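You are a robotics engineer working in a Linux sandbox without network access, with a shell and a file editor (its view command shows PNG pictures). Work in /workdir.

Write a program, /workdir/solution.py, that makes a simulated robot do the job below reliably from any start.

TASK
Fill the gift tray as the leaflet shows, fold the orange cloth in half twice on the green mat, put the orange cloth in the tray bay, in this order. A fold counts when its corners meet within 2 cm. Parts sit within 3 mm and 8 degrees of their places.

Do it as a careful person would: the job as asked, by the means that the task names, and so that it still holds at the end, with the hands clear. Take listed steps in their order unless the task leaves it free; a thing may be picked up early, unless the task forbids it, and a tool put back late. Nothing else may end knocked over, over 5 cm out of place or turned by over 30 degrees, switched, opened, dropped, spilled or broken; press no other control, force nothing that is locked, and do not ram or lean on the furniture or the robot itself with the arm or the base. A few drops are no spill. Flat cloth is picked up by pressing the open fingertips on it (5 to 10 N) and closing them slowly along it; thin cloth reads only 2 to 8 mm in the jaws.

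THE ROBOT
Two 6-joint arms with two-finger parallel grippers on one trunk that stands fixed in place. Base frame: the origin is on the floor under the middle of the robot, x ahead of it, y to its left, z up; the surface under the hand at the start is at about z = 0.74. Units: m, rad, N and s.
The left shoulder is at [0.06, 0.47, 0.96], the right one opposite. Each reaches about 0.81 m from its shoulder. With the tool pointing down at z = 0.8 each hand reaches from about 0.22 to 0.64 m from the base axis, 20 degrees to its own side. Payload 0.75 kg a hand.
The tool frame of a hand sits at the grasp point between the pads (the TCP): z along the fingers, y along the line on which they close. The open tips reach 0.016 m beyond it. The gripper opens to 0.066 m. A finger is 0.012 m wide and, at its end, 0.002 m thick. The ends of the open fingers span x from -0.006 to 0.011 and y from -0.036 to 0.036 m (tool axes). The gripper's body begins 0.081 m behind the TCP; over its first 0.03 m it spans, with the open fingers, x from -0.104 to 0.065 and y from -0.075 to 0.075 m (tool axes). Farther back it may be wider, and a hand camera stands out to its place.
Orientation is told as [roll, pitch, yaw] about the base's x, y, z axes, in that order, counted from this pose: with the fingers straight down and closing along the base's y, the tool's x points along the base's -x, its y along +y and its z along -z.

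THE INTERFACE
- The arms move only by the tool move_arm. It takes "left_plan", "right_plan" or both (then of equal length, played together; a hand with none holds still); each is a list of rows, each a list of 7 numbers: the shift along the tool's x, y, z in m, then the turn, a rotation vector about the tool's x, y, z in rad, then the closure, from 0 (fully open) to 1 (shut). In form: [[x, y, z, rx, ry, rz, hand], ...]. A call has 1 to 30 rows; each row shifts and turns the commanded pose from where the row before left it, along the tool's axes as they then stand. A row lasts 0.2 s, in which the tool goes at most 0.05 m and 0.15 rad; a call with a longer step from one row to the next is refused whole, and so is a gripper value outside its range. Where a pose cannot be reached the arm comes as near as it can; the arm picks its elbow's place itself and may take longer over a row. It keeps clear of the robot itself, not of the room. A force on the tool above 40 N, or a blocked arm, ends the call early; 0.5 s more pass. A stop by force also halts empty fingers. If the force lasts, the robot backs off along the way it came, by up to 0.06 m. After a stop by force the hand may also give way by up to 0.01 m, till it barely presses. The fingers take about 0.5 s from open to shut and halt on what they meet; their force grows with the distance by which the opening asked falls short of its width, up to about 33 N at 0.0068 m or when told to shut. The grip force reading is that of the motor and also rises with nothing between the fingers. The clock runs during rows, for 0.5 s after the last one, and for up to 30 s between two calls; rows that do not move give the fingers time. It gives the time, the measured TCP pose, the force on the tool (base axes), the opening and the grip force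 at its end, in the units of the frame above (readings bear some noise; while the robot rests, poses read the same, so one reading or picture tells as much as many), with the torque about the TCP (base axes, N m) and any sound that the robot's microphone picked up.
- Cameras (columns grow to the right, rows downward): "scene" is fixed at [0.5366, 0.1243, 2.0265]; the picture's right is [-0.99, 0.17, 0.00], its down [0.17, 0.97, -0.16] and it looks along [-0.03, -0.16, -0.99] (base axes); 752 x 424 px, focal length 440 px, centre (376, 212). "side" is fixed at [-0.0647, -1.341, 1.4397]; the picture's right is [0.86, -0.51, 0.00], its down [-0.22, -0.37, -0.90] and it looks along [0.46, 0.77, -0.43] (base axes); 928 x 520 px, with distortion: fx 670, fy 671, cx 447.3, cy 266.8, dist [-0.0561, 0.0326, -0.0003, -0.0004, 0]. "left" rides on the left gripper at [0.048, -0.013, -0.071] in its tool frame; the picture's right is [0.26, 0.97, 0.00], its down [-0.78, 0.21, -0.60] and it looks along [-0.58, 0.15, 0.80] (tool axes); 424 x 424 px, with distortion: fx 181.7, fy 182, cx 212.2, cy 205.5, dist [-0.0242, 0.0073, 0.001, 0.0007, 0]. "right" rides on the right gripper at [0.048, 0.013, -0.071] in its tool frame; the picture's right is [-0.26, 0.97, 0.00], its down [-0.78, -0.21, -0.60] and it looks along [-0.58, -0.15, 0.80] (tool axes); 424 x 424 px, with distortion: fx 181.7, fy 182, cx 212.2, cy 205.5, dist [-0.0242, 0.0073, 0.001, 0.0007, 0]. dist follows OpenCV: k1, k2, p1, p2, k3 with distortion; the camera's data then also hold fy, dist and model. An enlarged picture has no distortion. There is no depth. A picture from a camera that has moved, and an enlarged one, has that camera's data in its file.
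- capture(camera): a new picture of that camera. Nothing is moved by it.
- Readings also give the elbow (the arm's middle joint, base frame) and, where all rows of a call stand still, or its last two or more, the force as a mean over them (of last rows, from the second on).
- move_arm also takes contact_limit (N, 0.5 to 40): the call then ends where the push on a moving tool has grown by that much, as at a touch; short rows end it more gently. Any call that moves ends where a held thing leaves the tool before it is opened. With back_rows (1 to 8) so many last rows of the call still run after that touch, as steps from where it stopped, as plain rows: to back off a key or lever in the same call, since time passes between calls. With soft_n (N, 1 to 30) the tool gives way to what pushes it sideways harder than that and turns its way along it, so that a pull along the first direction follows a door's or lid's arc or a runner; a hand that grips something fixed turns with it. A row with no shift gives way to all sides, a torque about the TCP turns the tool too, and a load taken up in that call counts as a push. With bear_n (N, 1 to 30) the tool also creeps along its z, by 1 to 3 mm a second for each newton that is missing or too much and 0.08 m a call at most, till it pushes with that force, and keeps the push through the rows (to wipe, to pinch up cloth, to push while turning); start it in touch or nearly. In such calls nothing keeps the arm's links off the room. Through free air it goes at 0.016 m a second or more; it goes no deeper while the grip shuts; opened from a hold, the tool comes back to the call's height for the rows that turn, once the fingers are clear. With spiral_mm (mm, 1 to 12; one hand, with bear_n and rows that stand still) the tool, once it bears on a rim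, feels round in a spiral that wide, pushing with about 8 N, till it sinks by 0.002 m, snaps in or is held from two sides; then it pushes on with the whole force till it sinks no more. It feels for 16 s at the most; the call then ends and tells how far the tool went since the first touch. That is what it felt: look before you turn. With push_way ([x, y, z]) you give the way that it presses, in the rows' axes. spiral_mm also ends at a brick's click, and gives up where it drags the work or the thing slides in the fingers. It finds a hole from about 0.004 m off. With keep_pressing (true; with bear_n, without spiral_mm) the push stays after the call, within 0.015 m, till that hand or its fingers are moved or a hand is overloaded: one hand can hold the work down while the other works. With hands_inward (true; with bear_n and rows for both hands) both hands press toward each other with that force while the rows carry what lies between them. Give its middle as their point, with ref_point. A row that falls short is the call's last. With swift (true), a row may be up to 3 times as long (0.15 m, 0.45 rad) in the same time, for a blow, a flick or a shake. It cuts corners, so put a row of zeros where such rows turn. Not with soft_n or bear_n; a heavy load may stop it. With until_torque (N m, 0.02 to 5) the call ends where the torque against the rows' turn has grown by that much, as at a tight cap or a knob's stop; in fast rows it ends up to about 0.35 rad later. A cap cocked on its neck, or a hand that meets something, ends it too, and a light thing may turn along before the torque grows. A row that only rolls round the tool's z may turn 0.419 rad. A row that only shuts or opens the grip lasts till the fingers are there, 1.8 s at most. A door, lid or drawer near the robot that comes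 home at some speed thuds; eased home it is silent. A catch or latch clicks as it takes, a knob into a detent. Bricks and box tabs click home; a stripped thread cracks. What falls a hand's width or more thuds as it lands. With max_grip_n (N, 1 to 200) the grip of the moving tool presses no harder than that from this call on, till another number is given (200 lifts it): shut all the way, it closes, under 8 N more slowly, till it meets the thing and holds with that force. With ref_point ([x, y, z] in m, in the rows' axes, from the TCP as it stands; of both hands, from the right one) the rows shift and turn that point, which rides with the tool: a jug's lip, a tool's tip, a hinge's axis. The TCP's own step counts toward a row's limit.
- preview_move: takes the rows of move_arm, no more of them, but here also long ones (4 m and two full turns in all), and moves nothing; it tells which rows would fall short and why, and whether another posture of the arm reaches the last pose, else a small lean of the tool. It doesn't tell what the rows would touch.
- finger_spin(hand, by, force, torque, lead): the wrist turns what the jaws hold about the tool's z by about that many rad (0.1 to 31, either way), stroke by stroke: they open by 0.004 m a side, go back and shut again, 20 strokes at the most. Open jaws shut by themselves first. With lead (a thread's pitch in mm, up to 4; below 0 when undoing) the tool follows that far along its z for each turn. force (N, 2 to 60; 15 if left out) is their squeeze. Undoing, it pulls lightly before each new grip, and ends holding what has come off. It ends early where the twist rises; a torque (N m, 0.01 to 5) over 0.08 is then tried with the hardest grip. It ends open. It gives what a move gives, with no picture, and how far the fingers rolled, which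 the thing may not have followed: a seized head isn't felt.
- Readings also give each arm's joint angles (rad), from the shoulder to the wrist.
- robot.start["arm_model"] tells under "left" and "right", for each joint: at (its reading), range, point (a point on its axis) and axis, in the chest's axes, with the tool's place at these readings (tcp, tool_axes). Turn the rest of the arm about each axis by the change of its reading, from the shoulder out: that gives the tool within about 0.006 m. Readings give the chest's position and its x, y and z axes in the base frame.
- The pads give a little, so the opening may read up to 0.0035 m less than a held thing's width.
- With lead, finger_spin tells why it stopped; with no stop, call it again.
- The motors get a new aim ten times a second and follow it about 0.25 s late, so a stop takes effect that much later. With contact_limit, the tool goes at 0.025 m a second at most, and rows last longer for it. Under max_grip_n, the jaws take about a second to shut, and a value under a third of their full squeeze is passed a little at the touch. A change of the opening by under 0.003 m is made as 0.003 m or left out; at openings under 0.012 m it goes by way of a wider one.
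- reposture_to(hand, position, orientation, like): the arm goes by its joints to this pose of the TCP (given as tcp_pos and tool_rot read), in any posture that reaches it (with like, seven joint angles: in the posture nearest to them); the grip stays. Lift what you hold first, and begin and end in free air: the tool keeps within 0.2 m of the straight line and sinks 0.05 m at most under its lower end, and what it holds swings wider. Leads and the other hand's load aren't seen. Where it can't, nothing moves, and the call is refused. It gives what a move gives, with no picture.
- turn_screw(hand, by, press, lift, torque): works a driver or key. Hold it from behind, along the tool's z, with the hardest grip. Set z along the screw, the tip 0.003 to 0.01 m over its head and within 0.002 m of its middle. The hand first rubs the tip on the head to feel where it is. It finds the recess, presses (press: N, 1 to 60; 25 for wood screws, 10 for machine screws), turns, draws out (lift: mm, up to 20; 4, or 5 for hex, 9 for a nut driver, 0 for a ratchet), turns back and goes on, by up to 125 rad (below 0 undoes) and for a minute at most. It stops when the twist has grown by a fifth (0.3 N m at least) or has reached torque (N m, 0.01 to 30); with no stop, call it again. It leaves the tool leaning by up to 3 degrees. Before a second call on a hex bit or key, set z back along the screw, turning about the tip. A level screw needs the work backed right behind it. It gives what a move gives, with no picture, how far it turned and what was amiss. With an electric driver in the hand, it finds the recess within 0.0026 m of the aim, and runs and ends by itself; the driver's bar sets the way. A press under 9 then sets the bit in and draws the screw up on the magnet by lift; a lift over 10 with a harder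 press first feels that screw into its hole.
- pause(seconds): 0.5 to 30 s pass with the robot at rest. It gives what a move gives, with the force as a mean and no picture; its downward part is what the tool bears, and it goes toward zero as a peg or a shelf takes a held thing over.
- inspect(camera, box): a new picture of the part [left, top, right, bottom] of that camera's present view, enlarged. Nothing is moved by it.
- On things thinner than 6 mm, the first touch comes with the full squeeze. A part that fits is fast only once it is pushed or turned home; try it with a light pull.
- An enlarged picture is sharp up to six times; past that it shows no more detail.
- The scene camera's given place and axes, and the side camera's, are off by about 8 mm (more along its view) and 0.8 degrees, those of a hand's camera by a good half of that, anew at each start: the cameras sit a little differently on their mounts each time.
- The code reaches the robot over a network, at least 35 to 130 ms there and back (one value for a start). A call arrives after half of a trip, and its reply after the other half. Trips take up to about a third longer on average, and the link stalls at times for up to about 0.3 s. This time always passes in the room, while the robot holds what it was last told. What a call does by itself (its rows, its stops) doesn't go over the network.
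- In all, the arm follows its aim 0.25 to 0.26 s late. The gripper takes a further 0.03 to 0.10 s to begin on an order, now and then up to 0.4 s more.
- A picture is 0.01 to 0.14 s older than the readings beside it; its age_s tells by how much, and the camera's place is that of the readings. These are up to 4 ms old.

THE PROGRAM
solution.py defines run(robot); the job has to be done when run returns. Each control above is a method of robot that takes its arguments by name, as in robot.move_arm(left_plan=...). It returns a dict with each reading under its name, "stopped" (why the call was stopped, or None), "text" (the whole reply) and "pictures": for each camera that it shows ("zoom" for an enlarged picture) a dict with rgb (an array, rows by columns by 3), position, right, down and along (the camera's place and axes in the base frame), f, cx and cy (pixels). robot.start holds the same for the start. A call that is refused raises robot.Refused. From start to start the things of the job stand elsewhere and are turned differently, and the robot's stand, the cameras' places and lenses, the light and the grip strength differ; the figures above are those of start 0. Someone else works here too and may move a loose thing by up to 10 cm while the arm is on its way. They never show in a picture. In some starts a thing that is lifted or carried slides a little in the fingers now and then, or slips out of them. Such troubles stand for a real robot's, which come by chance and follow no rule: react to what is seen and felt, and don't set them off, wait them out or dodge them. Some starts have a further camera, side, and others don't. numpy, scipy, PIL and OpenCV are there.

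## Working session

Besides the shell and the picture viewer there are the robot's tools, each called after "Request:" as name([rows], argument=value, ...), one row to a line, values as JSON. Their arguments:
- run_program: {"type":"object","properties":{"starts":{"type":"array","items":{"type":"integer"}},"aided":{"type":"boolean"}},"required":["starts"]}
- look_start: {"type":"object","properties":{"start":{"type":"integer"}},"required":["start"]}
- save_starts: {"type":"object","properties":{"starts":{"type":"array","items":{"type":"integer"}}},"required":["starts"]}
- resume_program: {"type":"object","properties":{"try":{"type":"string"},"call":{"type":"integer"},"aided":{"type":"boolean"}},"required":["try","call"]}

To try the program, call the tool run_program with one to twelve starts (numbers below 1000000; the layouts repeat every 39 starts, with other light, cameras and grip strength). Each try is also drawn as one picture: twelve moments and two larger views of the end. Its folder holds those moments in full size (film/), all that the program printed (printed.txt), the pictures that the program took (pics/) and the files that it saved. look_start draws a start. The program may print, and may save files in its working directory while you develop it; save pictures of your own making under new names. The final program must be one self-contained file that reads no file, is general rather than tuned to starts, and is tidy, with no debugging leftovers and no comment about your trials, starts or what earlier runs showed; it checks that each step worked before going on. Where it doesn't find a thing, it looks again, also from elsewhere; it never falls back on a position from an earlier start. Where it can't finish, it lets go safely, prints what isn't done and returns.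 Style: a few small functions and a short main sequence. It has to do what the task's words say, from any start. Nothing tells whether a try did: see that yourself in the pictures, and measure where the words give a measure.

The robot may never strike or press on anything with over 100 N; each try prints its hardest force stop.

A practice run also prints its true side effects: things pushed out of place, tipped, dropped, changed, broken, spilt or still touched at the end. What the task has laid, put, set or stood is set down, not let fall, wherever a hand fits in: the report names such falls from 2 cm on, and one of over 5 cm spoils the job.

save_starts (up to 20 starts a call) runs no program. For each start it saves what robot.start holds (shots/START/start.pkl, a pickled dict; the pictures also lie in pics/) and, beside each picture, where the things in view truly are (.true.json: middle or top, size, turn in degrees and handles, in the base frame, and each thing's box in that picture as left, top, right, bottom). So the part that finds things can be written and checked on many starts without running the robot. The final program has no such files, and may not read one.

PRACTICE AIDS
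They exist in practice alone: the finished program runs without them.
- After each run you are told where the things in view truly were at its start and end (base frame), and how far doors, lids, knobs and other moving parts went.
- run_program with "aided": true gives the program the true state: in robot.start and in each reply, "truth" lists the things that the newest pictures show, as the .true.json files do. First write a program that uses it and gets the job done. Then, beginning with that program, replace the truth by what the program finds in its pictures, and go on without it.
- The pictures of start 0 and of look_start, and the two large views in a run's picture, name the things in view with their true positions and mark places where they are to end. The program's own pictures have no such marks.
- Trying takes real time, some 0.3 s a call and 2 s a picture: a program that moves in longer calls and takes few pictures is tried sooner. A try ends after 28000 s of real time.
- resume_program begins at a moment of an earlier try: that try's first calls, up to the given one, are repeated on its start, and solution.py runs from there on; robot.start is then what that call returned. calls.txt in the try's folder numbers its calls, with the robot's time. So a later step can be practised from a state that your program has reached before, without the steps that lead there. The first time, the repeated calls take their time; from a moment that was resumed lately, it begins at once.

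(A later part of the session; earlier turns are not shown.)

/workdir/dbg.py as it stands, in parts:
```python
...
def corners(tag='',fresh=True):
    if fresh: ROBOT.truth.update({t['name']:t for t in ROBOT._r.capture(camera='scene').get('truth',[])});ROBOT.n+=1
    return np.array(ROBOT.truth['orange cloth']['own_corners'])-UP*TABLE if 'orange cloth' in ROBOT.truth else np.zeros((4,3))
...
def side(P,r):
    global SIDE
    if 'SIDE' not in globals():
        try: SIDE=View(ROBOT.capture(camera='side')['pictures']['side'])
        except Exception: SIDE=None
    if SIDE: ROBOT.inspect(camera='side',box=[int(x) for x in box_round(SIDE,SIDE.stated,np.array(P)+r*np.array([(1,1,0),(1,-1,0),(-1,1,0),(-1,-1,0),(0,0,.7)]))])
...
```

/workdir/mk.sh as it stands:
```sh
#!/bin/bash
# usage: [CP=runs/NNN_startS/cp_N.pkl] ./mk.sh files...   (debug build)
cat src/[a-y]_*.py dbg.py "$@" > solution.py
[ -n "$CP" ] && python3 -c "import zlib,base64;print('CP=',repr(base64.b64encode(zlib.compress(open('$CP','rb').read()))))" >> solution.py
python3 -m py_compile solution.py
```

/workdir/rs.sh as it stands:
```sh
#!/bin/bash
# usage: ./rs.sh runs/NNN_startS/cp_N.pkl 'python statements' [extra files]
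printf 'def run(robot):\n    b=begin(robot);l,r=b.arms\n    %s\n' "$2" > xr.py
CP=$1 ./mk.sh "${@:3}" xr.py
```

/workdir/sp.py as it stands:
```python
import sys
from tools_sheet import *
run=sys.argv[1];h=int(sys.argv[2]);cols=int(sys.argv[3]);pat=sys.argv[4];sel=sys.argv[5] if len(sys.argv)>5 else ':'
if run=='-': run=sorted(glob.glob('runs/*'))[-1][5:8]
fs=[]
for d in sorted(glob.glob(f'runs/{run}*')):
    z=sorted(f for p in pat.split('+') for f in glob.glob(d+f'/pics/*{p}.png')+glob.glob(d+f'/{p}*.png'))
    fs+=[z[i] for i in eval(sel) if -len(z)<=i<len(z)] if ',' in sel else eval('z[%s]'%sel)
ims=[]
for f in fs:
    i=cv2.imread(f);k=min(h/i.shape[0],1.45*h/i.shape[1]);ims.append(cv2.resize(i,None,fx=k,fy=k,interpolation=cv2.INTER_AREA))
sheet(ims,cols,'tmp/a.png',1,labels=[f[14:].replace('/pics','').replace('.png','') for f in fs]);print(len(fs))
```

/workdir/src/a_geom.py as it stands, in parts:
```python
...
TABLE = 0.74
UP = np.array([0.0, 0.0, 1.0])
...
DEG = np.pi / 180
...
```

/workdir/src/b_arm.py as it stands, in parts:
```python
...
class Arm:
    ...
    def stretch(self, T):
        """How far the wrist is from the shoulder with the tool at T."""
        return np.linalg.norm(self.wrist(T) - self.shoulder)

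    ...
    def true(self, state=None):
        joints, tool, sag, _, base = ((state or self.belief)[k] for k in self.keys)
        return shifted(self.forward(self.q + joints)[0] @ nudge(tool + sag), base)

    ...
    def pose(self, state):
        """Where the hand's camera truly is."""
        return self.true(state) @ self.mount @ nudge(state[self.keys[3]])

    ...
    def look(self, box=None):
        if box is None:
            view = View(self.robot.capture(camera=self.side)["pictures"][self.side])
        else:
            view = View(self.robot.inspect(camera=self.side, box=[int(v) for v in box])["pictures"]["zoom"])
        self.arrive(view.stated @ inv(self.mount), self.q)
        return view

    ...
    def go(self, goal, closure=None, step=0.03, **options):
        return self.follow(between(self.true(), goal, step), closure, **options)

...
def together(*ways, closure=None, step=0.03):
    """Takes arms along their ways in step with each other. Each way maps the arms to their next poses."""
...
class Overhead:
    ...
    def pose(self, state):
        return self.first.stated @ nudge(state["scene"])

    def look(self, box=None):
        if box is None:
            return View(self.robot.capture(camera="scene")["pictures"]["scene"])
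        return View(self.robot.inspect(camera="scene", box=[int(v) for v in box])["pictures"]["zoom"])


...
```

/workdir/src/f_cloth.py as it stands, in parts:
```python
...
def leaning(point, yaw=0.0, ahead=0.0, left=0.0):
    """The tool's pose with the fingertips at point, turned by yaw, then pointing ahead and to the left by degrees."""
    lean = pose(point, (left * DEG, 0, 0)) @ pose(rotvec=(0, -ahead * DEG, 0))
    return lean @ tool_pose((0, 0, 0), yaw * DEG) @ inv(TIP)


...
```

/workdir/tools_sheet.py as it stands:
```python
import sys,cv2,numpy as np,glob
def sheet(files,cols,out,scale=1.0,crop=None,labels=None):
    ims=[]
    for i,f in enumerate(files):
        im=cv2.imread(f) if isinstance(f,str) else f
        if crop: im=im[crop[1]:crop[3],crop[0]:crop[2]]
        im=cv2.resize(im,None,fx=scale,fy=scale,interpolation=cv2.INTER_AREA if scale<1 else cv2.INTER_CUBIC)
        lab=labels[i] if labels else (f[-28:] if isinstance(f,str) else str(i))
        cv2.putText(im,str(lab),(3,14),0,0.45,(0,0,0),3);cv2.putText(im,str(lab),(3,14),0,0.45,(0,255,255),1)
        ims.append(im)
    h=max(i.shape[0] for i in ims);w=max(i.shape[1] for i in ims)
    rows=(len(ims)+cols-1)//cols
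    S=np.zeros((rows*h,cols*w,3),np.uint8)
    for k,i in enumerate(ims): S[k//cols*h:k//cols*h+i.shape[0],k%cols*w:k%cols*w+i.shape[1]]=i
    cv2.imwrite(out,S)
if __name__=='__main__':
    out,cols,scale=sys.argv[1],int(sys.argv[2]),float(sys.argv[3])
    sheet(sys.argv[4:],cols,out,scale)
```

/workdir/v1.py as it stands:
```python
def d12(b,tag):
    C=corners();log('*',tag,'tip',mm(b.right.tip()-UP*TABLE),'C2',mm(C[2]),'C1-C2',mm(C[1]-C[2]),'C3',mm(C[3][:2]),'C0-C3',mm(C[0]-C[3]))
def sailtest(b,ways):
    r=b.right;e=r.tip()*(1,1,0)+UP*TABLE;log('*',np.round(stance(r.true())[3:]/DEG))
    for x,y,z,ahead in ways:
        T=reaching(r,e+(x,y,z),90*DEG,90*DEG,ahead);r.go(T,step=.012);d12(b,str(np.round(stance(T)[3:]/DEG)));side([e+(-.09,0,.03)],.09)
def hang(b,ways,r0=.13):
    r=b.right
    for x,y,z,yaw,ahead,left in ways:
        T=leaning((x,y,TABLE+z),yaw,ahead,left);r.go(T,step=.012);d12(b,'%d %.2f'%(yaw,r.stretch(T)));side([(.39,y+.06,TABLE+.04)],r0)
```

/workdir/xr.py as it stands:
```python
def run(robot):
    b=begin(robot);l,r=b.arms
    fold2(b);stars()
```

View /workdir/tmp/a.png

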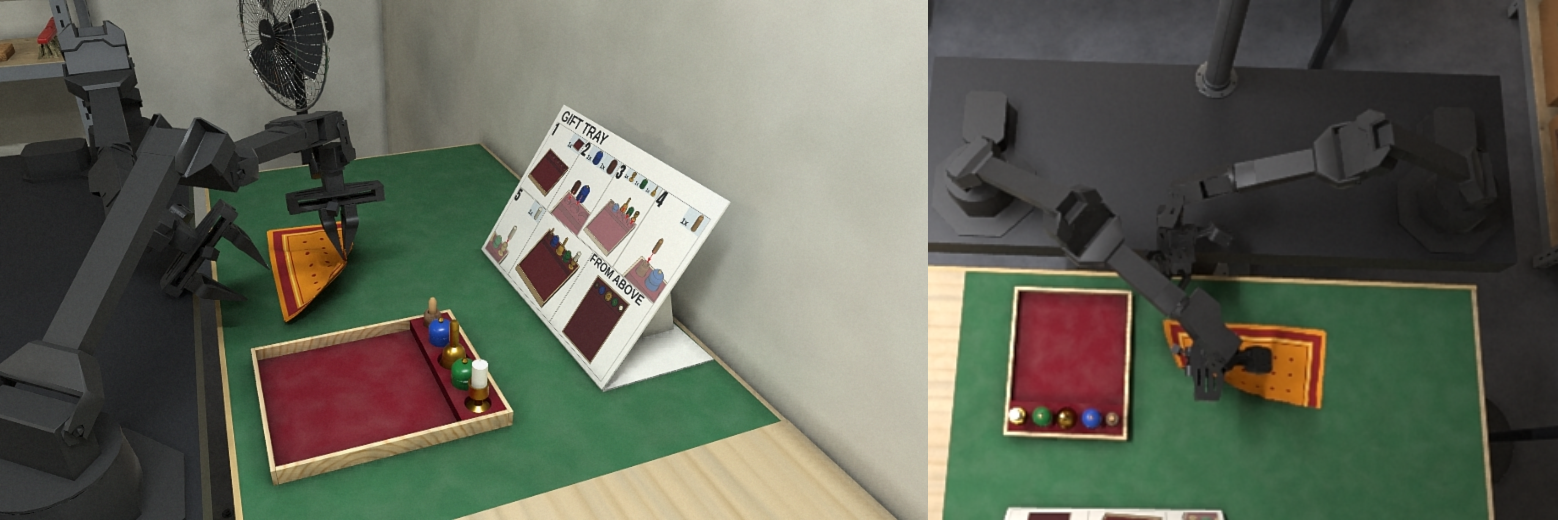

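```bash
cd /workdir; cat >> v1.py <<'E'
def headed(p,heading,roll,pitch): return pose(p,UP*heading*DEG)@leaning((0,0,0),roll,pitch)
def swing(b,ways):
    r=b.right
    together(*[{r:leaning((x,y,TABLE+z),yaw,ahead,left)} for x,y,z,yaw,ahead,left in ways],step=.015)
    d12(b,'%d %.2f'%(ways[-1][3],r.stretch(r.true())));side([(.39,ways[-1][1]+.04,TABLE+.05)],.12)
def peekl(b,heading):
    l=b.left;K=corners()[2]+UP*TABLE;u=np.array([np.cos(heading*DEG),np.sin(heading*DEG),0])
    for back,up in((.08,.05),(.03,.02)):
        l.go(headed(K-back*u+UP*up,heading,195,45),0,step=.04);l.look()
    l.go(headed(K-.1*u+UP*.08,heading,195,45),step=.04)
def t2(b):
    l=b.left
    together(*[{l:headed((.33,y,.96),h,r,p)} for y,h,r,p in((.35,-30,-65,0),(.28,-55,-110,20),(.2,-55,-165,35))],closure=0,step=.045)
    swing(b,[(.44,-.06,.06,90,0,-5),(.435,-.11,.11,85,0,-12),(.42,-.14,.16,55,0,0),(.41,-.14,.18,15,0,0)])
    swing(b,[(.41,-.125,.18,-20,0,0)])
    swing(b,[(.41,-.11,.175,-45,0,0)]);peekl(b,-50)
    swing(b,[(.42,-.10,.17,-70,0,0)]);peekl(b,-65)
    swing(b,[(.43,-.09,.16,-90,0,0)])
E
./rs.sh runs/120_start1/cp_195.pkl 't2(b);stars()' v1.py
```

```text
(no output)
```

Request:
resume_program(try="120_start1", call=195, aided=true)

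```text
start 1: the program ran to its end; ended at 319 s after 30 calls; force stops 0; side effects: gift cloth is still touched; picture: runs/123_start1/film.png
truly, at the start (base frame, m): incense stand middle [0.493, -0.096, 0.757], turned 58.0 degrees; blue powder jar middle [0.398, -0.11, 0.765], turned -89.0 degrees; brass bell middle [0.353, -0.034, 0.779], turned 152.0 degrees; green powder jar middle [0.579, -0.018, 0.765], turned -121.0 degrees; brass candlestick middle [0.477, -0.012, 0.763], turned -71.0 degrees; white candle middle [0.261, -0.127, 0.765], turned -165.0 degrees; stubby incense stick middle [0.26, -0.024, 0.758], turned -95.0 degrees; orange cloth middle [0.484, 0.206, 0.742], its own corners [[0.321, 0.377, 0.74], [0.307, 0.048, 0.74], [0.647, 0.033, 0.74], [0.661, 0.363, 0.74]], 100% lying open; green mat top [0.547, 0.02, 0.74], turned -90.0 degrees; tray bay top [0.365, -0.285, 0.745], turned -90.0 degrees; red-lined gift tray middle [0.396, -0.285, 0.752], turned -90.0 degrees
truly, at the end (base frame, m): incense stand middle [0.511, -0.191, 0.769], turned 57.0 degrees; blue powder jar middle [0.511, -0.232, 0.777], turned -80.0 degrees; brass bell middle [0.513, -0.283, 0.791], turned 151.0 degrees; green powder jar middle [0.511, -0.331, 0.777], turned 148.0 degrees; brass candlestick middle [0.512, -0.377, 0.775], turned -56.0 degrees; white candle middle [0.513, -0.377, 0.807], turned -166.0 degrees; stubby incense stick middle [0.512, -0.191, 0.792], turned -96.0 degrees; orange cloth middle [0.406, -0.052, 0.786], its own corners [[0.356, 0.084, 0.741], [0.387, -0.059, 0.778], [0.378, -0.064, 0.775], [0.35, 0.078, 0.74]], 27% lying open; green mat top [0.547, 0.02, 0.74], turned -90.0 degrees; tray bay top [0.365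, -0.285, 0.745], turned -90.0 degrees; red-lined gift tray middle [0.396, -0.285, 0.752], turned -90.0 degrees; leaflet middle [0.781, -0.178, 0.873], turned -89.0 degrees
195 WRIST left 31 0.367 [  40.  -14.  129.   16.   31. -175.]
199 * 15 0.52 tip (410,-141,176) C2 (348,-209,65) C1-C2 (-1,7,2) C3 (347,94) C0-C3 (3,4,0)
203 * -20 0.52 tip (410,-125,181) C2 (326,-149,64) C1-C2 (2,3,6) C3 (348,82) C0-C3 (4,4,0)
206 * -45 0.53 tip (412,-111,175) C2 (334,-104,56) C1-C2 (10,7,0) C3 (348,79) C0-C3 (5,6,0)
208 WRIST left 13 0.414 [ 73.  27. 105. -73.  17. -76.]
215 * -70 0.54 tip (419,-99,170) C2 (355,-77,49) C1-C2 (11,5,2) C3 (350,78) C0-C3 (5,6,0)
217 WRIST left -4 0.39 [  59.   25.  112.  -69.   -4. -101.]
218 STOP?  left hand out of reach, approached as far as the arm can: row 3 (row 3: the arm can't take that pose from this posture; short by 0.005 m and 0.017 rad)
219 WRIST left -4 0.436 [ 60.  36.  99. -97.  -4. -71.]
220 STOP?  left hand out of reach, approached as far as the arm can: row 1 (row 1: the arm can't take that pose from this posture; short by 0.012 m and 0.017 rad)
221 WRIST left -4 0.388 [  59.   18.  116. -107.   -4.  -62.]
224 * -90 0.55 tip (429,-92,159) C2 (378,-65,35) C1-C2 (9,4,3) C3 (350,78) C0-C3 (6,6,0)
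```

```bash
cd /workdir; python3 sp.py - 300 5 zoom+left :
```

```text
9
```

View /workdir/tmp/a.png

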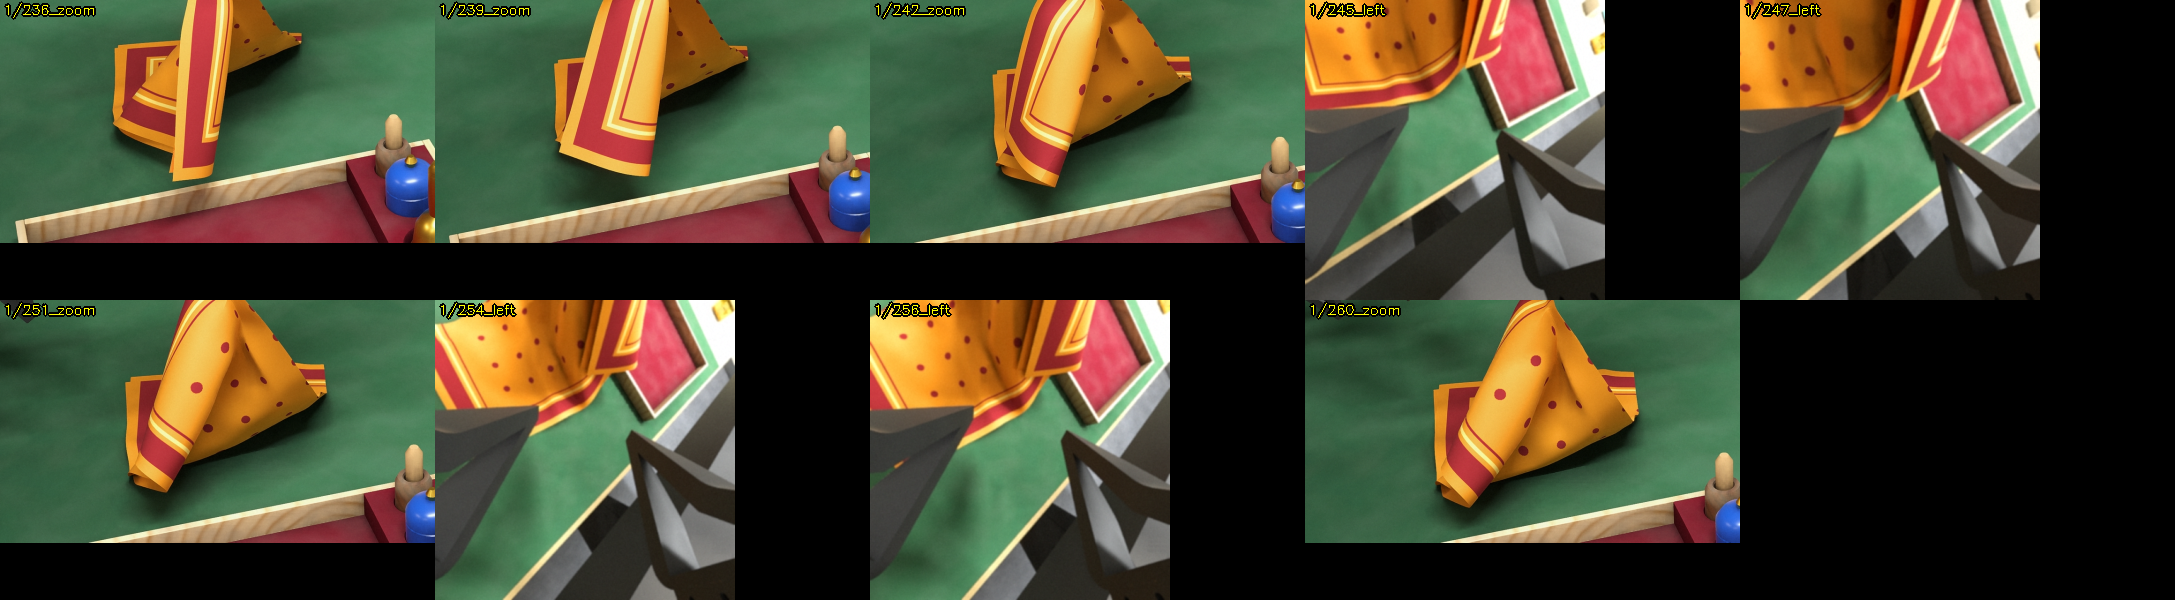

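```bash
cd /workdir; ls; wc -l src/*; cat src/a_geom.py
```

```text
__pycache__
an1.py
an2.py
an3.py
base.py
dbg.py
dev.py
fit1.py
fit2.py
fs.py
last.py
lg.sh
mk.sh
mk2.sh
off.py
old
pics
rs.sh
runs
sh.py
shots
solution.py
sp.py
src
stack.py
start0
t1.py
tmp
tools_sheet.py
v1.py
w1.py
w2.py
w3.py
w4.py
w5.py
w6.py
w7.py
w8.py
w9.py
x1.py
x10r.py
x11r.py
x12r.py
x13r.py
x14r.py
x15r.py
x16r.py
x17r.py
x18.py
x18r.py
x19r.py
x2.py
x20.py
x20r.py
x21.py
x21r.py
x22.py
x23.py
x24.py
x25.py
x26.py
x27.py
x28.py
x29.py
x2r.py
x3r.py
x4r.py
x5r.py
x6r.py
x7r.py
x8.py
x8r.py
x9r.py
xbase.py
xr.py
y1.py
y2.py
y3.py
y4.py
y5.py
y6.py
y7.py
y8.py
y9.py
z1.py
z2.py
z3.py
z4.py
z5.py
z6.py
  467 src/a_geom.py
  218 src/b_arm.py
  100 src/c_chart.py
  100 src/d_bench.py
  216 src/e_parts.py
  272 src/f_cloth.py
 1373 total
import cv2
import numpy as np
from scipy.ndimage import gaussian_filter, map_coordinates
from scipy.optimize import linear_sum_assignment
from scipy.spatial.transform import Rotation

TABLE = 0.74
UP = np.array([0.0, 0.0, 1.0])
MM = 0.001
DEG = np.pi / 180

# Half length, half width, wall, rim height and floor height of the tray.
TRAY_X, TRAY_Y, WALL, RIM, FLOOR = 0.153, 0.122, 0.006, 0.024, 0.005
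CLOTH = 0.34
BAY_X, BLOCK_X, WELL_X, WELL_FLOOR = -0.031, 0.085, 0.116, 0.012
# The leaflet's row of wells from left to right: (y on the tray, radius).
WELLS = {"stand": (0.094, 0.0147), "blue jar": (0.053, 0.0197), "bell": (0.0023, 0.0227),
         "green jar": (-0.046, 0.0197), "candlestick": (-0.092, 0.0177)}

# For each part that goes into another: which one, and how high in it its foot rests.
SOCKETS = {"stick": ("stand", 0.022), "candle": ("candlestick", 0.0295)}

# Profiles of the turned parts as (radius, height) in mm.
JAR = [(16.2, 0), (18, 1.8), (18, 32), (16.5, 37.5), (12, 42), (2.6, 44.5), (4.3, 47), (1.7, 51)]
PROFILES = {
    "stand": [(11.2, 0), (13, 2), (13, 30), (11.3, 34)],
    "blue jar": JAR,
    "green jar": JAR,
    "bell": [(20, 0), (21, 1), (21, 2.5), (19, 6.5), (17.3, 14), (14.5, 29), (12, 34), (5.6, 38.5),
             (6.7, 50), (6.7, 74), (4, 79)],
    "candlestick": [(15, 0), (16, 1), (16, 3.5), (5.6, 9), (5.6, 22), (13, 27), (13, 43), (14, 45), (14, 46)],
    "candle": [(9, 0), (10, 1), (10, 45.5), (1.5, 51)],
    "stick": [(5, 0), (6, 1), (6, 30), (3, 36)],
}


# ---------------------------------------------------------------- poses

def pose(position=(0, 0, 0), rotvec=(0, 0, 0)):
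    T = np.eye(4)
    T[:3, :3] = cv2.Rodrigues(np.array(rotvec, float))[0]
    T[:3, 3] = position
    return T


def nudge(v):
    """The pose of a six-vector: a shift and a rotation vector."""
    return pose(v[:3], v[3:])


def six(T):
    return np.r_[T[:3, 3], Rotation.from_matrix(T[:3, :3]).as_rotvec()]


def inv(T):
    out = np.eye(4)
    out[:3, :3] = T[:3, :3].T
    out[:3, 3] = -T[:3, 3] @ T[:3, :3]
    return out


def carry(T, points):
    return np.asarray(points) @ T[:3, :3].T + T[:3, 3]


def unit(v):
    return v / np.maximum(np.linalg.norm(v, axis=-1, keepdims=True), 1e-12)


def tool_pose(position, yaw=0.0, tilt=0.0, roll=0.0):
    """Fingers down, the camera's side facing away from yaw, the tips leaning toward yaw by tilt."""
    T = np.eye(4)
    T[:3, :3] = Rotation.from_euler("xyz", [roll, -tilt, yaw]).as_matrix() @ np.diag([-1.0, 1, -1])
    T[:3, 3] = position
    return T


TIP = pose((0.0035, 0, 0.017))


def tip_pose(position, yaw=0.0, tilt=0.0, roll=0.0):
    """The tool's pose with the middle between its fingertips at position."""
    return tool_pose(position, yaw, tilt, roll) @ inv(TIP)


def stance(T):
    """The fingertips' position, yaw, tilt and roll of a tool pose."""
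    roll, pitch, yaw = Rotation.from_matrix(T[:3, :3] * (-1, 1, -1)).as_euler("xyz")
    return np.r_[(T @ TIP)[:3, 3], yaw, -pitch, roll]


def shifted(T, by):
    return pose(by) @ T


def circle(radius, z, n=48):
    a = np.linspace(0, 2 * np.pi, n + 1)
    return np.c_[radius * np.cos(a), radius * np.sin(a), np.full(n + 1, z)]


# ---------------------------------------------------------------- pictures

class View:
    """One picture with its lens; stated is the camera's pose as the robot tells it."""

    def __init__(self, picture):
        self.rgb = np.asarray(picture["rgb"])
        self.size = np.array(self.rgb.shape[1::-1])
        self.focal = np.array([picture["f"], picture.get("fy", picture["f"])])
        self.centre = np.array([picture["cx"], picture["cy"]])
        self.dist = np.array(picture.get("dist", np.zeros(5)), float)
        self.stated = pose(picture["position"])
        axes = np.column_stack([picture[k] for k in ("right", "down", "along")])
        self.stated[:3, :3] = Rotation.from_matrix(axes).as_matrix()
        self.smooth = cv2.GaussianBlur(self.rgb.astype(np.float32), (0, 0), 0.7)

    def project(self, points):
        """Pixels of points in the camera's frame."""
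        xy = np.clip(points[..., :2] / np.maximum(points[..., 2:], 1e-3), -3, 3)
        x, y = xy[..., 0], xy[..., 1]
        k1, k2, p1, p2, k3 = self.dist
        r = x * x + y * y
        bent = xy * (1 + r * (k1 + r * (k2 + r * k3)))[..., None]
        bent += np.stack([2 * p1 * x * y + p2 * (r + 2 * x * x), p1 * (r + 2 * y * y) + 2 * p2 * x * y], -1)
        return self.centre + self.focal * bent

    def shows(self, pixels, margin=2):
        return ((pixels > margin) & (pixels < self.size - margin)).all(-1)

    def colours(self, pixels):
        at = [pixels[..., 1] - 0.5, pixels[..., 0] - 0.5]
        return np.stack([map_coordinates(self.smooth[..., c], at, order=1, mode="nearest") for c in range(3)], -1)

    def edge_profiles(self, pixels, normals, contrast, offsets):
        """Along each normal: how surely the wanted kind of edge is there (0 to 1), and how steep it is."""
        line = pixels[:, None] + offsets[None, :, None] * normals[:, None]
        inner, outer = self.colours(line - normals[:, None]), self.colours(line + normals[:, None])
        change = np.log(inner + 12) - np.log(outer + 12)
        light = change.mean(-1)
        any_hue = np.sqrt(((change - light[..., None]) ** 2).sum(-1) * 2 + 0.05 * light ** 2)
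        strength = np.where(contrast.any(1)[:, None], (change * contrast[:, None]).sum(-1), any_hue)
        sure = np.clip((strength - 0.05) / 0.17, 0, 1) * self.shows(line)
        return sure, np.linalg.norm(inner - outer, axis=-1)


def is_black(rgb):
    return (rgb.max(-1) < 70) & (np.ptp(rgb, axis=-1) < 16)


# ---------------------------------------------------------------- models of what is seen

# How the log colour falls across an edge, from its left to its right as seen from outside the body.
ANY, WARM, PALE, DARK, HOLLOW = (0, 0, 0), (1, -1, 0), (-1, 1, 0), (-0.3, -0.3, -0.3), (-1.6, 0, 0)


def chain(points, contrast):
    """Rows (start, end, contrast) for the edges along a line of points."""
    points = np.asarray(points, float)
    return np.c_[points[:-1], points[1:], np.tile(contrast, (len(points) - 1, 1))]


def ray_points(eye, points, axis, levels):
    """Where the rays from eye through the points cross the levels, and how far along that is."""
    way = points - eye
    t = (levels[None] - eye[axis]) / np.where(abs(way[:, axis]) < 1e-9, 1e-9, way[:, axis])[:, None]
    return eye + t[..., None] * way[:, None], t


class Part:
    """A turned part on the table, or riding on a carrier: the fingers, the tray or another part."""

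    def __init__(self, name):
        self.name, self.keys, self.carrier, self.seat = name, [name], None, None
        self.radii, self.heights = np.array(PROFILES[name], float).T * MM
        self.radius, self.height = self.radii.max(), self.heights[-1]
        self.levels = np.unique(np.r_[self.heights, np.arange(0, self.height, 0.002)])

    def put(self, belief, carrier, seat, sigma):
        self.carrier, self.seat = carrier, seat
        self.keys = [self.name] + (carrier.keys if carrier else [])
        belief.reset(self.name, 0, sigma)

    def pose(self, state):
        own = self.seat @ nudge(np.r_[state[self.name], 0])
        return self.carrier.pose(state) @ own if self.carrier else own

    def edges(self, eye):
        rows = [chain(circle(r, z), ANY) for r, z in zip(self.radii, self.heights)]
        heading, away = np.arctan2(eye[1], eye[0]), max(np.hypot(*eye[:2]), 1e-6)
        for i, slope in enumerate(np.diff(self.radii) / np.diff(self.heights)):
            grazing = (self.radii[i] + slope * (eye[2] - self.heights[i])) / away
            for a in (heading + np.arccos(grazing) * np.array([-1, 1]) if abs(grazing) < 1 else []):
                r, z = self.radii[i:i + 2], self.heights[i:i + 2]
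                rows.append(chain(np.c_[r * np.cos(a), r * np.sin(a), z], ANY))
        rows = np.vstack(rows)
        return rows[~self.hides(eye, (rows[:, :3] + rows[:, 3:6]) / 2, -0.15 * MM, np.inf)]

    def hides(self, eye, points, margin=0.001, reach=1.0):
        at, t = ray_points(eye, points, 2, self.levels)
        inside = np.hypot(at[..., 0], at[..., 1]) < np.interp(self.levels, self.heights, self.radii) + margin
        return (inside & (t > 0) & (t < reach)).any(1)


class Tray:
    keys = ["tray"]

    def pose(self, state):
        x, y, yaw = state["tray"]
        return pose((x, y, TABLE), UP * yaw)

    def edges(self, eye):
        rows = [chain(circle(r, RIM) + (WELL_X, y, 0), HOLLOW) for y, r in WELLS.values()]
        for out in np.array([(1.0, 0, 0), (0, 1, 0), (-1, 0, 0), (0, -1, 0)]):
            along = np.cross(UP, out)
            half, length = abs(out) @ (TRAY_X, TRAY_Y, 0), abs(along) @ (TRAY_X, TRAY_Y, 0)
            line = np.linspace(-1, 1, 31)[:, None] * along * (length - 0.012)
            outer, inner = line + out * half, line[::-1] + out * (half - WALL)
            outer[:, 2] = RIM if eye @ out < half else 0
            inner[:, 2] = np.where((eye @ out > half - WALL) | (inner[:, 0] > BLOCK_X), RIM, FLOOR)
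            rows += [chain(outer, WARM), chain(inner, PALE)]
        rows = np.vstack(rows)
        low = (rows[:, 2] == FLOOR) | (rows[:, 5] == FLOOR)
        crossing = ray_points(eye, rows[:, :3], 2, np.array([RIM]))[0][:, 0]
        in_bay = (abs(crossing[:, :2] - (BAY_X, 0)) < TRAY_Y - WALL).all(1)
        return rows[~low | (in_bay & (rows[:, 2] == rows[:, 5]))]

    def hides(self, eye, points):
        at = ray_points(eye, points, 2, np.array([RIM]))[0][:, 0]
        return (points[:, 2] < RIM + MM) & (abs(at[:, :2]) < (TRAY_X + MM, TRAY_Y + MM)).all(1)


class Oblong:
    """A flat rectangle on the table, with the numbers x, y, yaw and its two half sides."""
    CORNERS = np.array([(-1.0, 1, 0), (-1, -1, 0), (1, -1, 0), (1, 1, 0)])

    def __init__(self, name, contrast, height):
        self.keys, self.height = [name], height
        self.rows = np.vstack([chain(np.linspace(a, b, 40), contrast)
                               for a, b in zip(self.CORNERS, np.roll(self.CORNERS, -1, 0))])

    def pose(self, state):
        x, y, yaw, a, b = state[self.keys[0]]
        return pose((x, y, TABLE + self.height), UP * yaw) @ np.diag([a, b, 1, 1])

    def edges(self, eye):
        return self.rows


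class Sheet:
    """The cloth's outline: a ring of points, with the numbers x, y, yaw and how far each point is off its place."""

    def __init__(self, belief, place, ring, sigma, play):
        self.name, self.ring = f"cloth of {len(ring)}", np.array(ring, float)
        belief.reset(self.name, np.r_[place, np.zeros(self.ring.size)], np.r_[sigma, np.full(self.ring.size, play)])
        self.hems = [Hem(self, i) for i in range(len(ring))]

    def points(self, state):
        x, y, yaw, *off = state[self.name]
        flat = self.ring + np.reshape(off, (-1, 2))
        return carry(pose((x, y, TABLE), UP * yaw), np.c_[flat, np.zeros(len(flat))])


class Hem:
    """The cloth's edge from one point of its outline to the next."""
    ROWS = chain(np.linspace((0.04, 0, 0.002), (0.96, 0, 0.002), 16), WARM)

    def __init__(self, sheet, index):
        self.sheet, self.index, self.keys = sheet, index, [sheet.name]

    def pose(self, state):
        start, end = np.roll(self.sheet.points(state), -self.index, 0)[:2]
        T = pose(start)
        T[:3, 0] = end - start
        return T

    def edges(self, eye):
        return self.ROWS


def in_fingers(points, opening, margin):
    """Which points of the tool's frame lie within margin of a finger."""
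    x, y, z = points[..., 0], abs(points[..., 1]) - opening / 2, points[..., 2]
    levels = [-0.081, -0.045, -0.028, -0.015, 0.0175]
    return ((z < 0.0175 + margin) & (z > -0.081)
            & (x > np.interp(z, levels, [-0.026, -0.023, -0.017, -0.0125, -0.0015]) - margin)
            & (x < np.interp(z, levels, [0.026, 0.025, 0.019, 0.015, 0.0085]) + margin)
            & (y > np.interp(z, levels, [0.002, 0.005, 0.004, 0.003, 0.0]) - margin)
            & (y < np.interp(z, levels, [0.042, 0.042, 0.031, 0.015, 0.002]) + margin))


class Fingers:
    """The two fingers as the hand's own camera sees them."""
    keys = []
    OUTLINE = np.array([(15.1, 14.6, -15), (8.4, 0.65, 17.7), (-1.4, 0.1, 16.4), (-21.2, 5.5, -40)]) * MM

    def __init__(self, hand):
        self.hand = hand

    def pose(self, state):
        return self.hand.true(state)

    def edges(self, eye):
        line = self.OUTLINE + (0, self.hand.opening / 2, 0)
        return np.vstack([chain(line, DARK), chain(line[::-1] * (1, -1, 1), DARK)])

    def hides(self, eye, points):
        at, t = ray_points(eye, points, 2, np.arange(-0.064, 0.0185, 0.0015))
        lean = in_fingers(at, self.hand.opening, 0.0012) & (t > 0) & (t < 1)
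        return lean.any(1) | (points[:, 2] < eye[2] + 0.01)


# ---------------------------------------------------------------- fitting models to pictures

class Belief(dict):
    """Named groups of numbers with their joint covariance, updated picture by picture."""

    def __init__(self):
        super().__init__()
        self.slots, self.cov = {}, np.zeros((0, 0))

    def reset(self, name, mean, sigma):
        if name not in self.slots:
            self.slots[name] = len(self.cov) + np.arange(len(sigma))
            self.cov = np.pad(self.cov, (0, len(sigma)))
        slot = self.slots[name]
        self[name] = np.zeros(len(slot)) + mean
        self.cov[slot] = self.cov[:, slot] = 0
        self.cov[slot, slot] = np.square(sigma)

    def loosen(self, name, sigma):
        self.cov[self.slots[name], self.slots[name]] += np.square(sigma)

    def fade(self, name, kept, sigma):
        """Lets numbers drift back toward zero, with sigma as their spread when all is forgotten."""
        slot = self.slots[name]
        self[name] = self[name] * kept
        self.cov[slot] *= kept
        self.cov[:, slot] *= kept
        self.loosen(name, sigma * np.sqrt(1 - kept ** 2))

    def sigma(self, name):
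        return np.sqrt(np.diag(self.cov)[self.slots[name]])

    def modes(self, names):
        """Columns by which all numbers move for independent unit errors in the named ones."""
        rows = np.concatenate([self.slots[n] for n in dict.fromkeys(names)])
        root = np.linalg.cholesky(self.cov[np.ix_(rows, rows)] + 1e-14 * np.eye(len(rows)))
        return np.linalg.solve(root, self.cov[rows]).T

    def shifted(self, change):
        return {name: self[name] + change[slot] for name, slot in self.slots.items()}

    def measure(self, names, miss, sigma):
        """Learns that miss(state), which depends on the named numbers, is zero within sigma."""
        modes = self.modes(names)
        slopes = np.array([miss(self.shifted(1e-3 * mode)) - miss(self) for mode in modes.T]) / 1e-3
        shared, total = modes @ slopes, slopes @ slopes + sigma ** 2
        self.update(self.shifted(-shared * miss(self) / total))
        self.cov -= np.outer(shared, shared) / total


class Outline:
    """Points along the visible edges of some bodies, and how their pixels move with the modes."""

    def __init__(self, view, camera, bodies, covers, belief, modes, e):
        def placed(e):
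            state = belief.shifted(modes @ e)
            to_camera = inv(camera.pose(state))
            return [to_camera @ b.pose(state) for b in bodies]

        state = belief.shifted(modes @ e)
        here = placed(e)
        others = np.array([placed(e + 1e-3 * step) for step in np.eye(len(e))])
        blocks = [(b, inv(b.pose(state)) @ camera.pose(state)) for b in covers]
        columns = []
        for i, (body, T) in enumerate(zip(bodies, here)):
            points, tangents, contrast = self.sample(view, body.edges(inv(T)[:3, 3]), T)
            seen = view.shows(view.project(carry(T, points)), 4)
            for cover, to_cover in blocks:
                if cover is not body:
                    seen[seen] = ~cover.hides(to_cover[:3, 3], carry(to_cover @ T, points[seen]))
            points, tangents, contrast = points[seen], tangents[seen], contrast[seen]
            pixels = view.project(carry(T, points))
            along = unit(view.project(carry(T, points + 1e-5 * tangents)) - pixels)
            moved = view.project(np.einsum("kij,nj->nki", others[:, i, :3], np.c_[points, np.ones(len(points))]))
            columns.append((pixels, along[:, ::-1] * (-1, 1), contrast, (moved - pixels[:, None]) / 1e-3,
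                            np.full(len(points), i)))
        self.pixels, self.normals, self.contrast, motion, self.owner = map(np.concatenate, zip(*columns))
        self.slopes = np.einsum("nki,ni->nk", motion, self.normals)
        self.counts = np.bincount(self.owner, minlength=len(bodies))

    @staticmethod
    def sample(view, rows, T):
        ends = carry(T, rows[:, :6].reshape(-1, 2, 3))
        pixels = view.project(ends)
        useful = (ends[..., 2] > 0.01).all(1) & view.shows(pixels, -view.size.min() / 2).any(1)
        rows, lengths = rows[useful], np.linalg.norm(pixels[useful, 1] - pixels[useful, 0], axis=1)
        total = np.r_[0, np.cumsum(lengths)]
        at = np.interp(np.arange(1, total[-1], max(2.5, total[-1] / 400)), total, np.arange(len(total)))
        rows, way = rows[at.astype(int)], rows[at.astype(int), 3:6] - rows[at.astype(int), :3]
        return rows[:, :3] + (at % 1)[:, None] * way, unit(way), rows[:, 6:]


def coarse_match(view, outline, e, spread, rng):
    """The best of many random tries round e, drawn ever closer. Gives it and the spread left."""
    reach = int(np.clip(3.5 * np.sqrt((outline.slopes ** 2).sum(1).max()) * spread, 5, 70))
    sure, _ = view.edge_profiles(outline.pixels, outline.normals, outline.contrast, np.arange(-reach, reach + 1.0))
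    weights = 1 / np.sqrt(outline.counts[outline.owner] + 30)
    sure = np.pad(sure * weights[:, None], ((0, 0), (1, 1)))
    best, root = np.zeros(len(e)), np.eye(len(e)) * spread
    for _ in range(6):
        tries = best + rng.standard_normal((1200, len(e))) @ root
        blur = max(0.3 * np.sqrt(((outline.slopes @ root.T) ** 2).sum(1).mean()), 0.7)
        soft = gaussian_filter(sure, (0, blur), mode="constant") * np.sqrt(1 + (blur / 1.2) ** 2)
        columns = np.clip(np.rint(tries @ outline.slopes.T).astype(int) + reach + 1, 0, 2 * reach + 2)
        score = 3 * np.minimum(soft, weights[:, None])[np.arange(len(sure)), columns].sum(1)
        elite = tries[np.argsort(score - 0.5 * ((e + tries) ** 2).sum(1))[-60:]]
        best = elite.mean(0)
        root = np.linalg.cholesky(np.cov(elite.T) + 0.15 * root.T @ root).T
    return e + best


def fine_match(view, outline, e, reach):
    """One robust step toward the nearest edges. Gives e, its information, and which points lie on edges."""
    offsets = np.arange(-reach - 0.5, reach + 0.6, 0.5)
    sure, steep = view.edge_profiles(outline.pixels, outline.normals, outline.contrast, offsets)
    peak = np.zeros(steep.shape, bool)
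    peak[:, 1:-1] = (steep[:, 1:-1] >= steep[:, :-2]) & (steep[:, 1:-1] > steep[:, 2:])
    merit = peak * sure * steep ** 0.5 * np.exp(-0.5 * (offsets / reach) ** 2)
    rows, k = np.arange(len(merit)), merit.argmax(1).clip(1, len(offsets) - 2)
    a, b, c = steep[rows, k - 1], steep[rows, k], steep[rows, k + 1]
    found = offsets[k] + 0.25 * np.clip((a - c) / np.minimum(a - 2 * b + c, -1e-6), -1, 1)
    trust = (merit[rows, k] > 0) * sure[rows, k] / (0.6 ** 2 * (1 + outline.counts[outline.owner] / 25))
    step = np.zeros(len(e))
    for scale in np.geomspace(reach, max(0.6, reach / 4), 5):
        weighted = outline.slopes.T * trust / (1 + ((found - outline.slopes @ step) / scale) ** 2)
        information = np.eye(len(e)) + weighted @ outline.slopes
        step = np.linalg.solve(information, weighted @ found - e)
    return e + step, information, (trust > 0) & (sure[rows, k] > 0.3) & (abs(found - outline.slopes @ step) < 1.5)


class Fit:
    """Matches bodies to a view. support tells the share of each outline that lies on edges; keep() adopts it."""

    def __init__(self, belief, view, camera, bodies, covers=(), search=1.0):
        self.belief, self.modes = belief, belief.modes(camera.keys + [k for b in bodies for k in b.keys])
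        self.e, self.information = np.zeros(self.modes.shape[1]), np.eye(self.modes.shape[1])
        self.support, self.counts = dict.fromkeys(bodies, 0.0), dict.fromkeys(bodies, 0)
        rng = np.random.default_rng(0)
        for spread, reach in ((1.2 * search, 0), (0.4 * search, 0), (0, 5), (0, 3), (0, 2)):
            self.outline = outline = Outline(view, camera, bodies, covers, belief, self.modes, self.e)
            if len(outline.pixels) < 8:
                return
            if reach:
                self.e, self.information, self.on_edge = fine_match(view, outline, self.e, reach)
            elif np.sqrt((outline.slopes ** 2).sum(1).mean()) * spread > 1.5:
                self.e = coarse_match(view, outline, self.e, spread, rng)
        hits = np.bincount(outline.owner, self.on_edge, len(bodies))
        counts = np.bincount(outline.owner, self.on_edge | ~is_black(view.colours(outline.pixels)), len(bodies))
        self.support, self.counts = dict(zip(bodies, hits / np.maximum(counts, 1))), dict(zip(bodies, counts))

    def state(self):
        return self.belief.shifted(self.modes @ self.e)

    def keep(self):
        self.belief.update(self.state())
        self.belief.cov -= self.modes @ (np.eye(len(self.e)) - np.linalg.inv(self.information)) @ self.modes.T
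```

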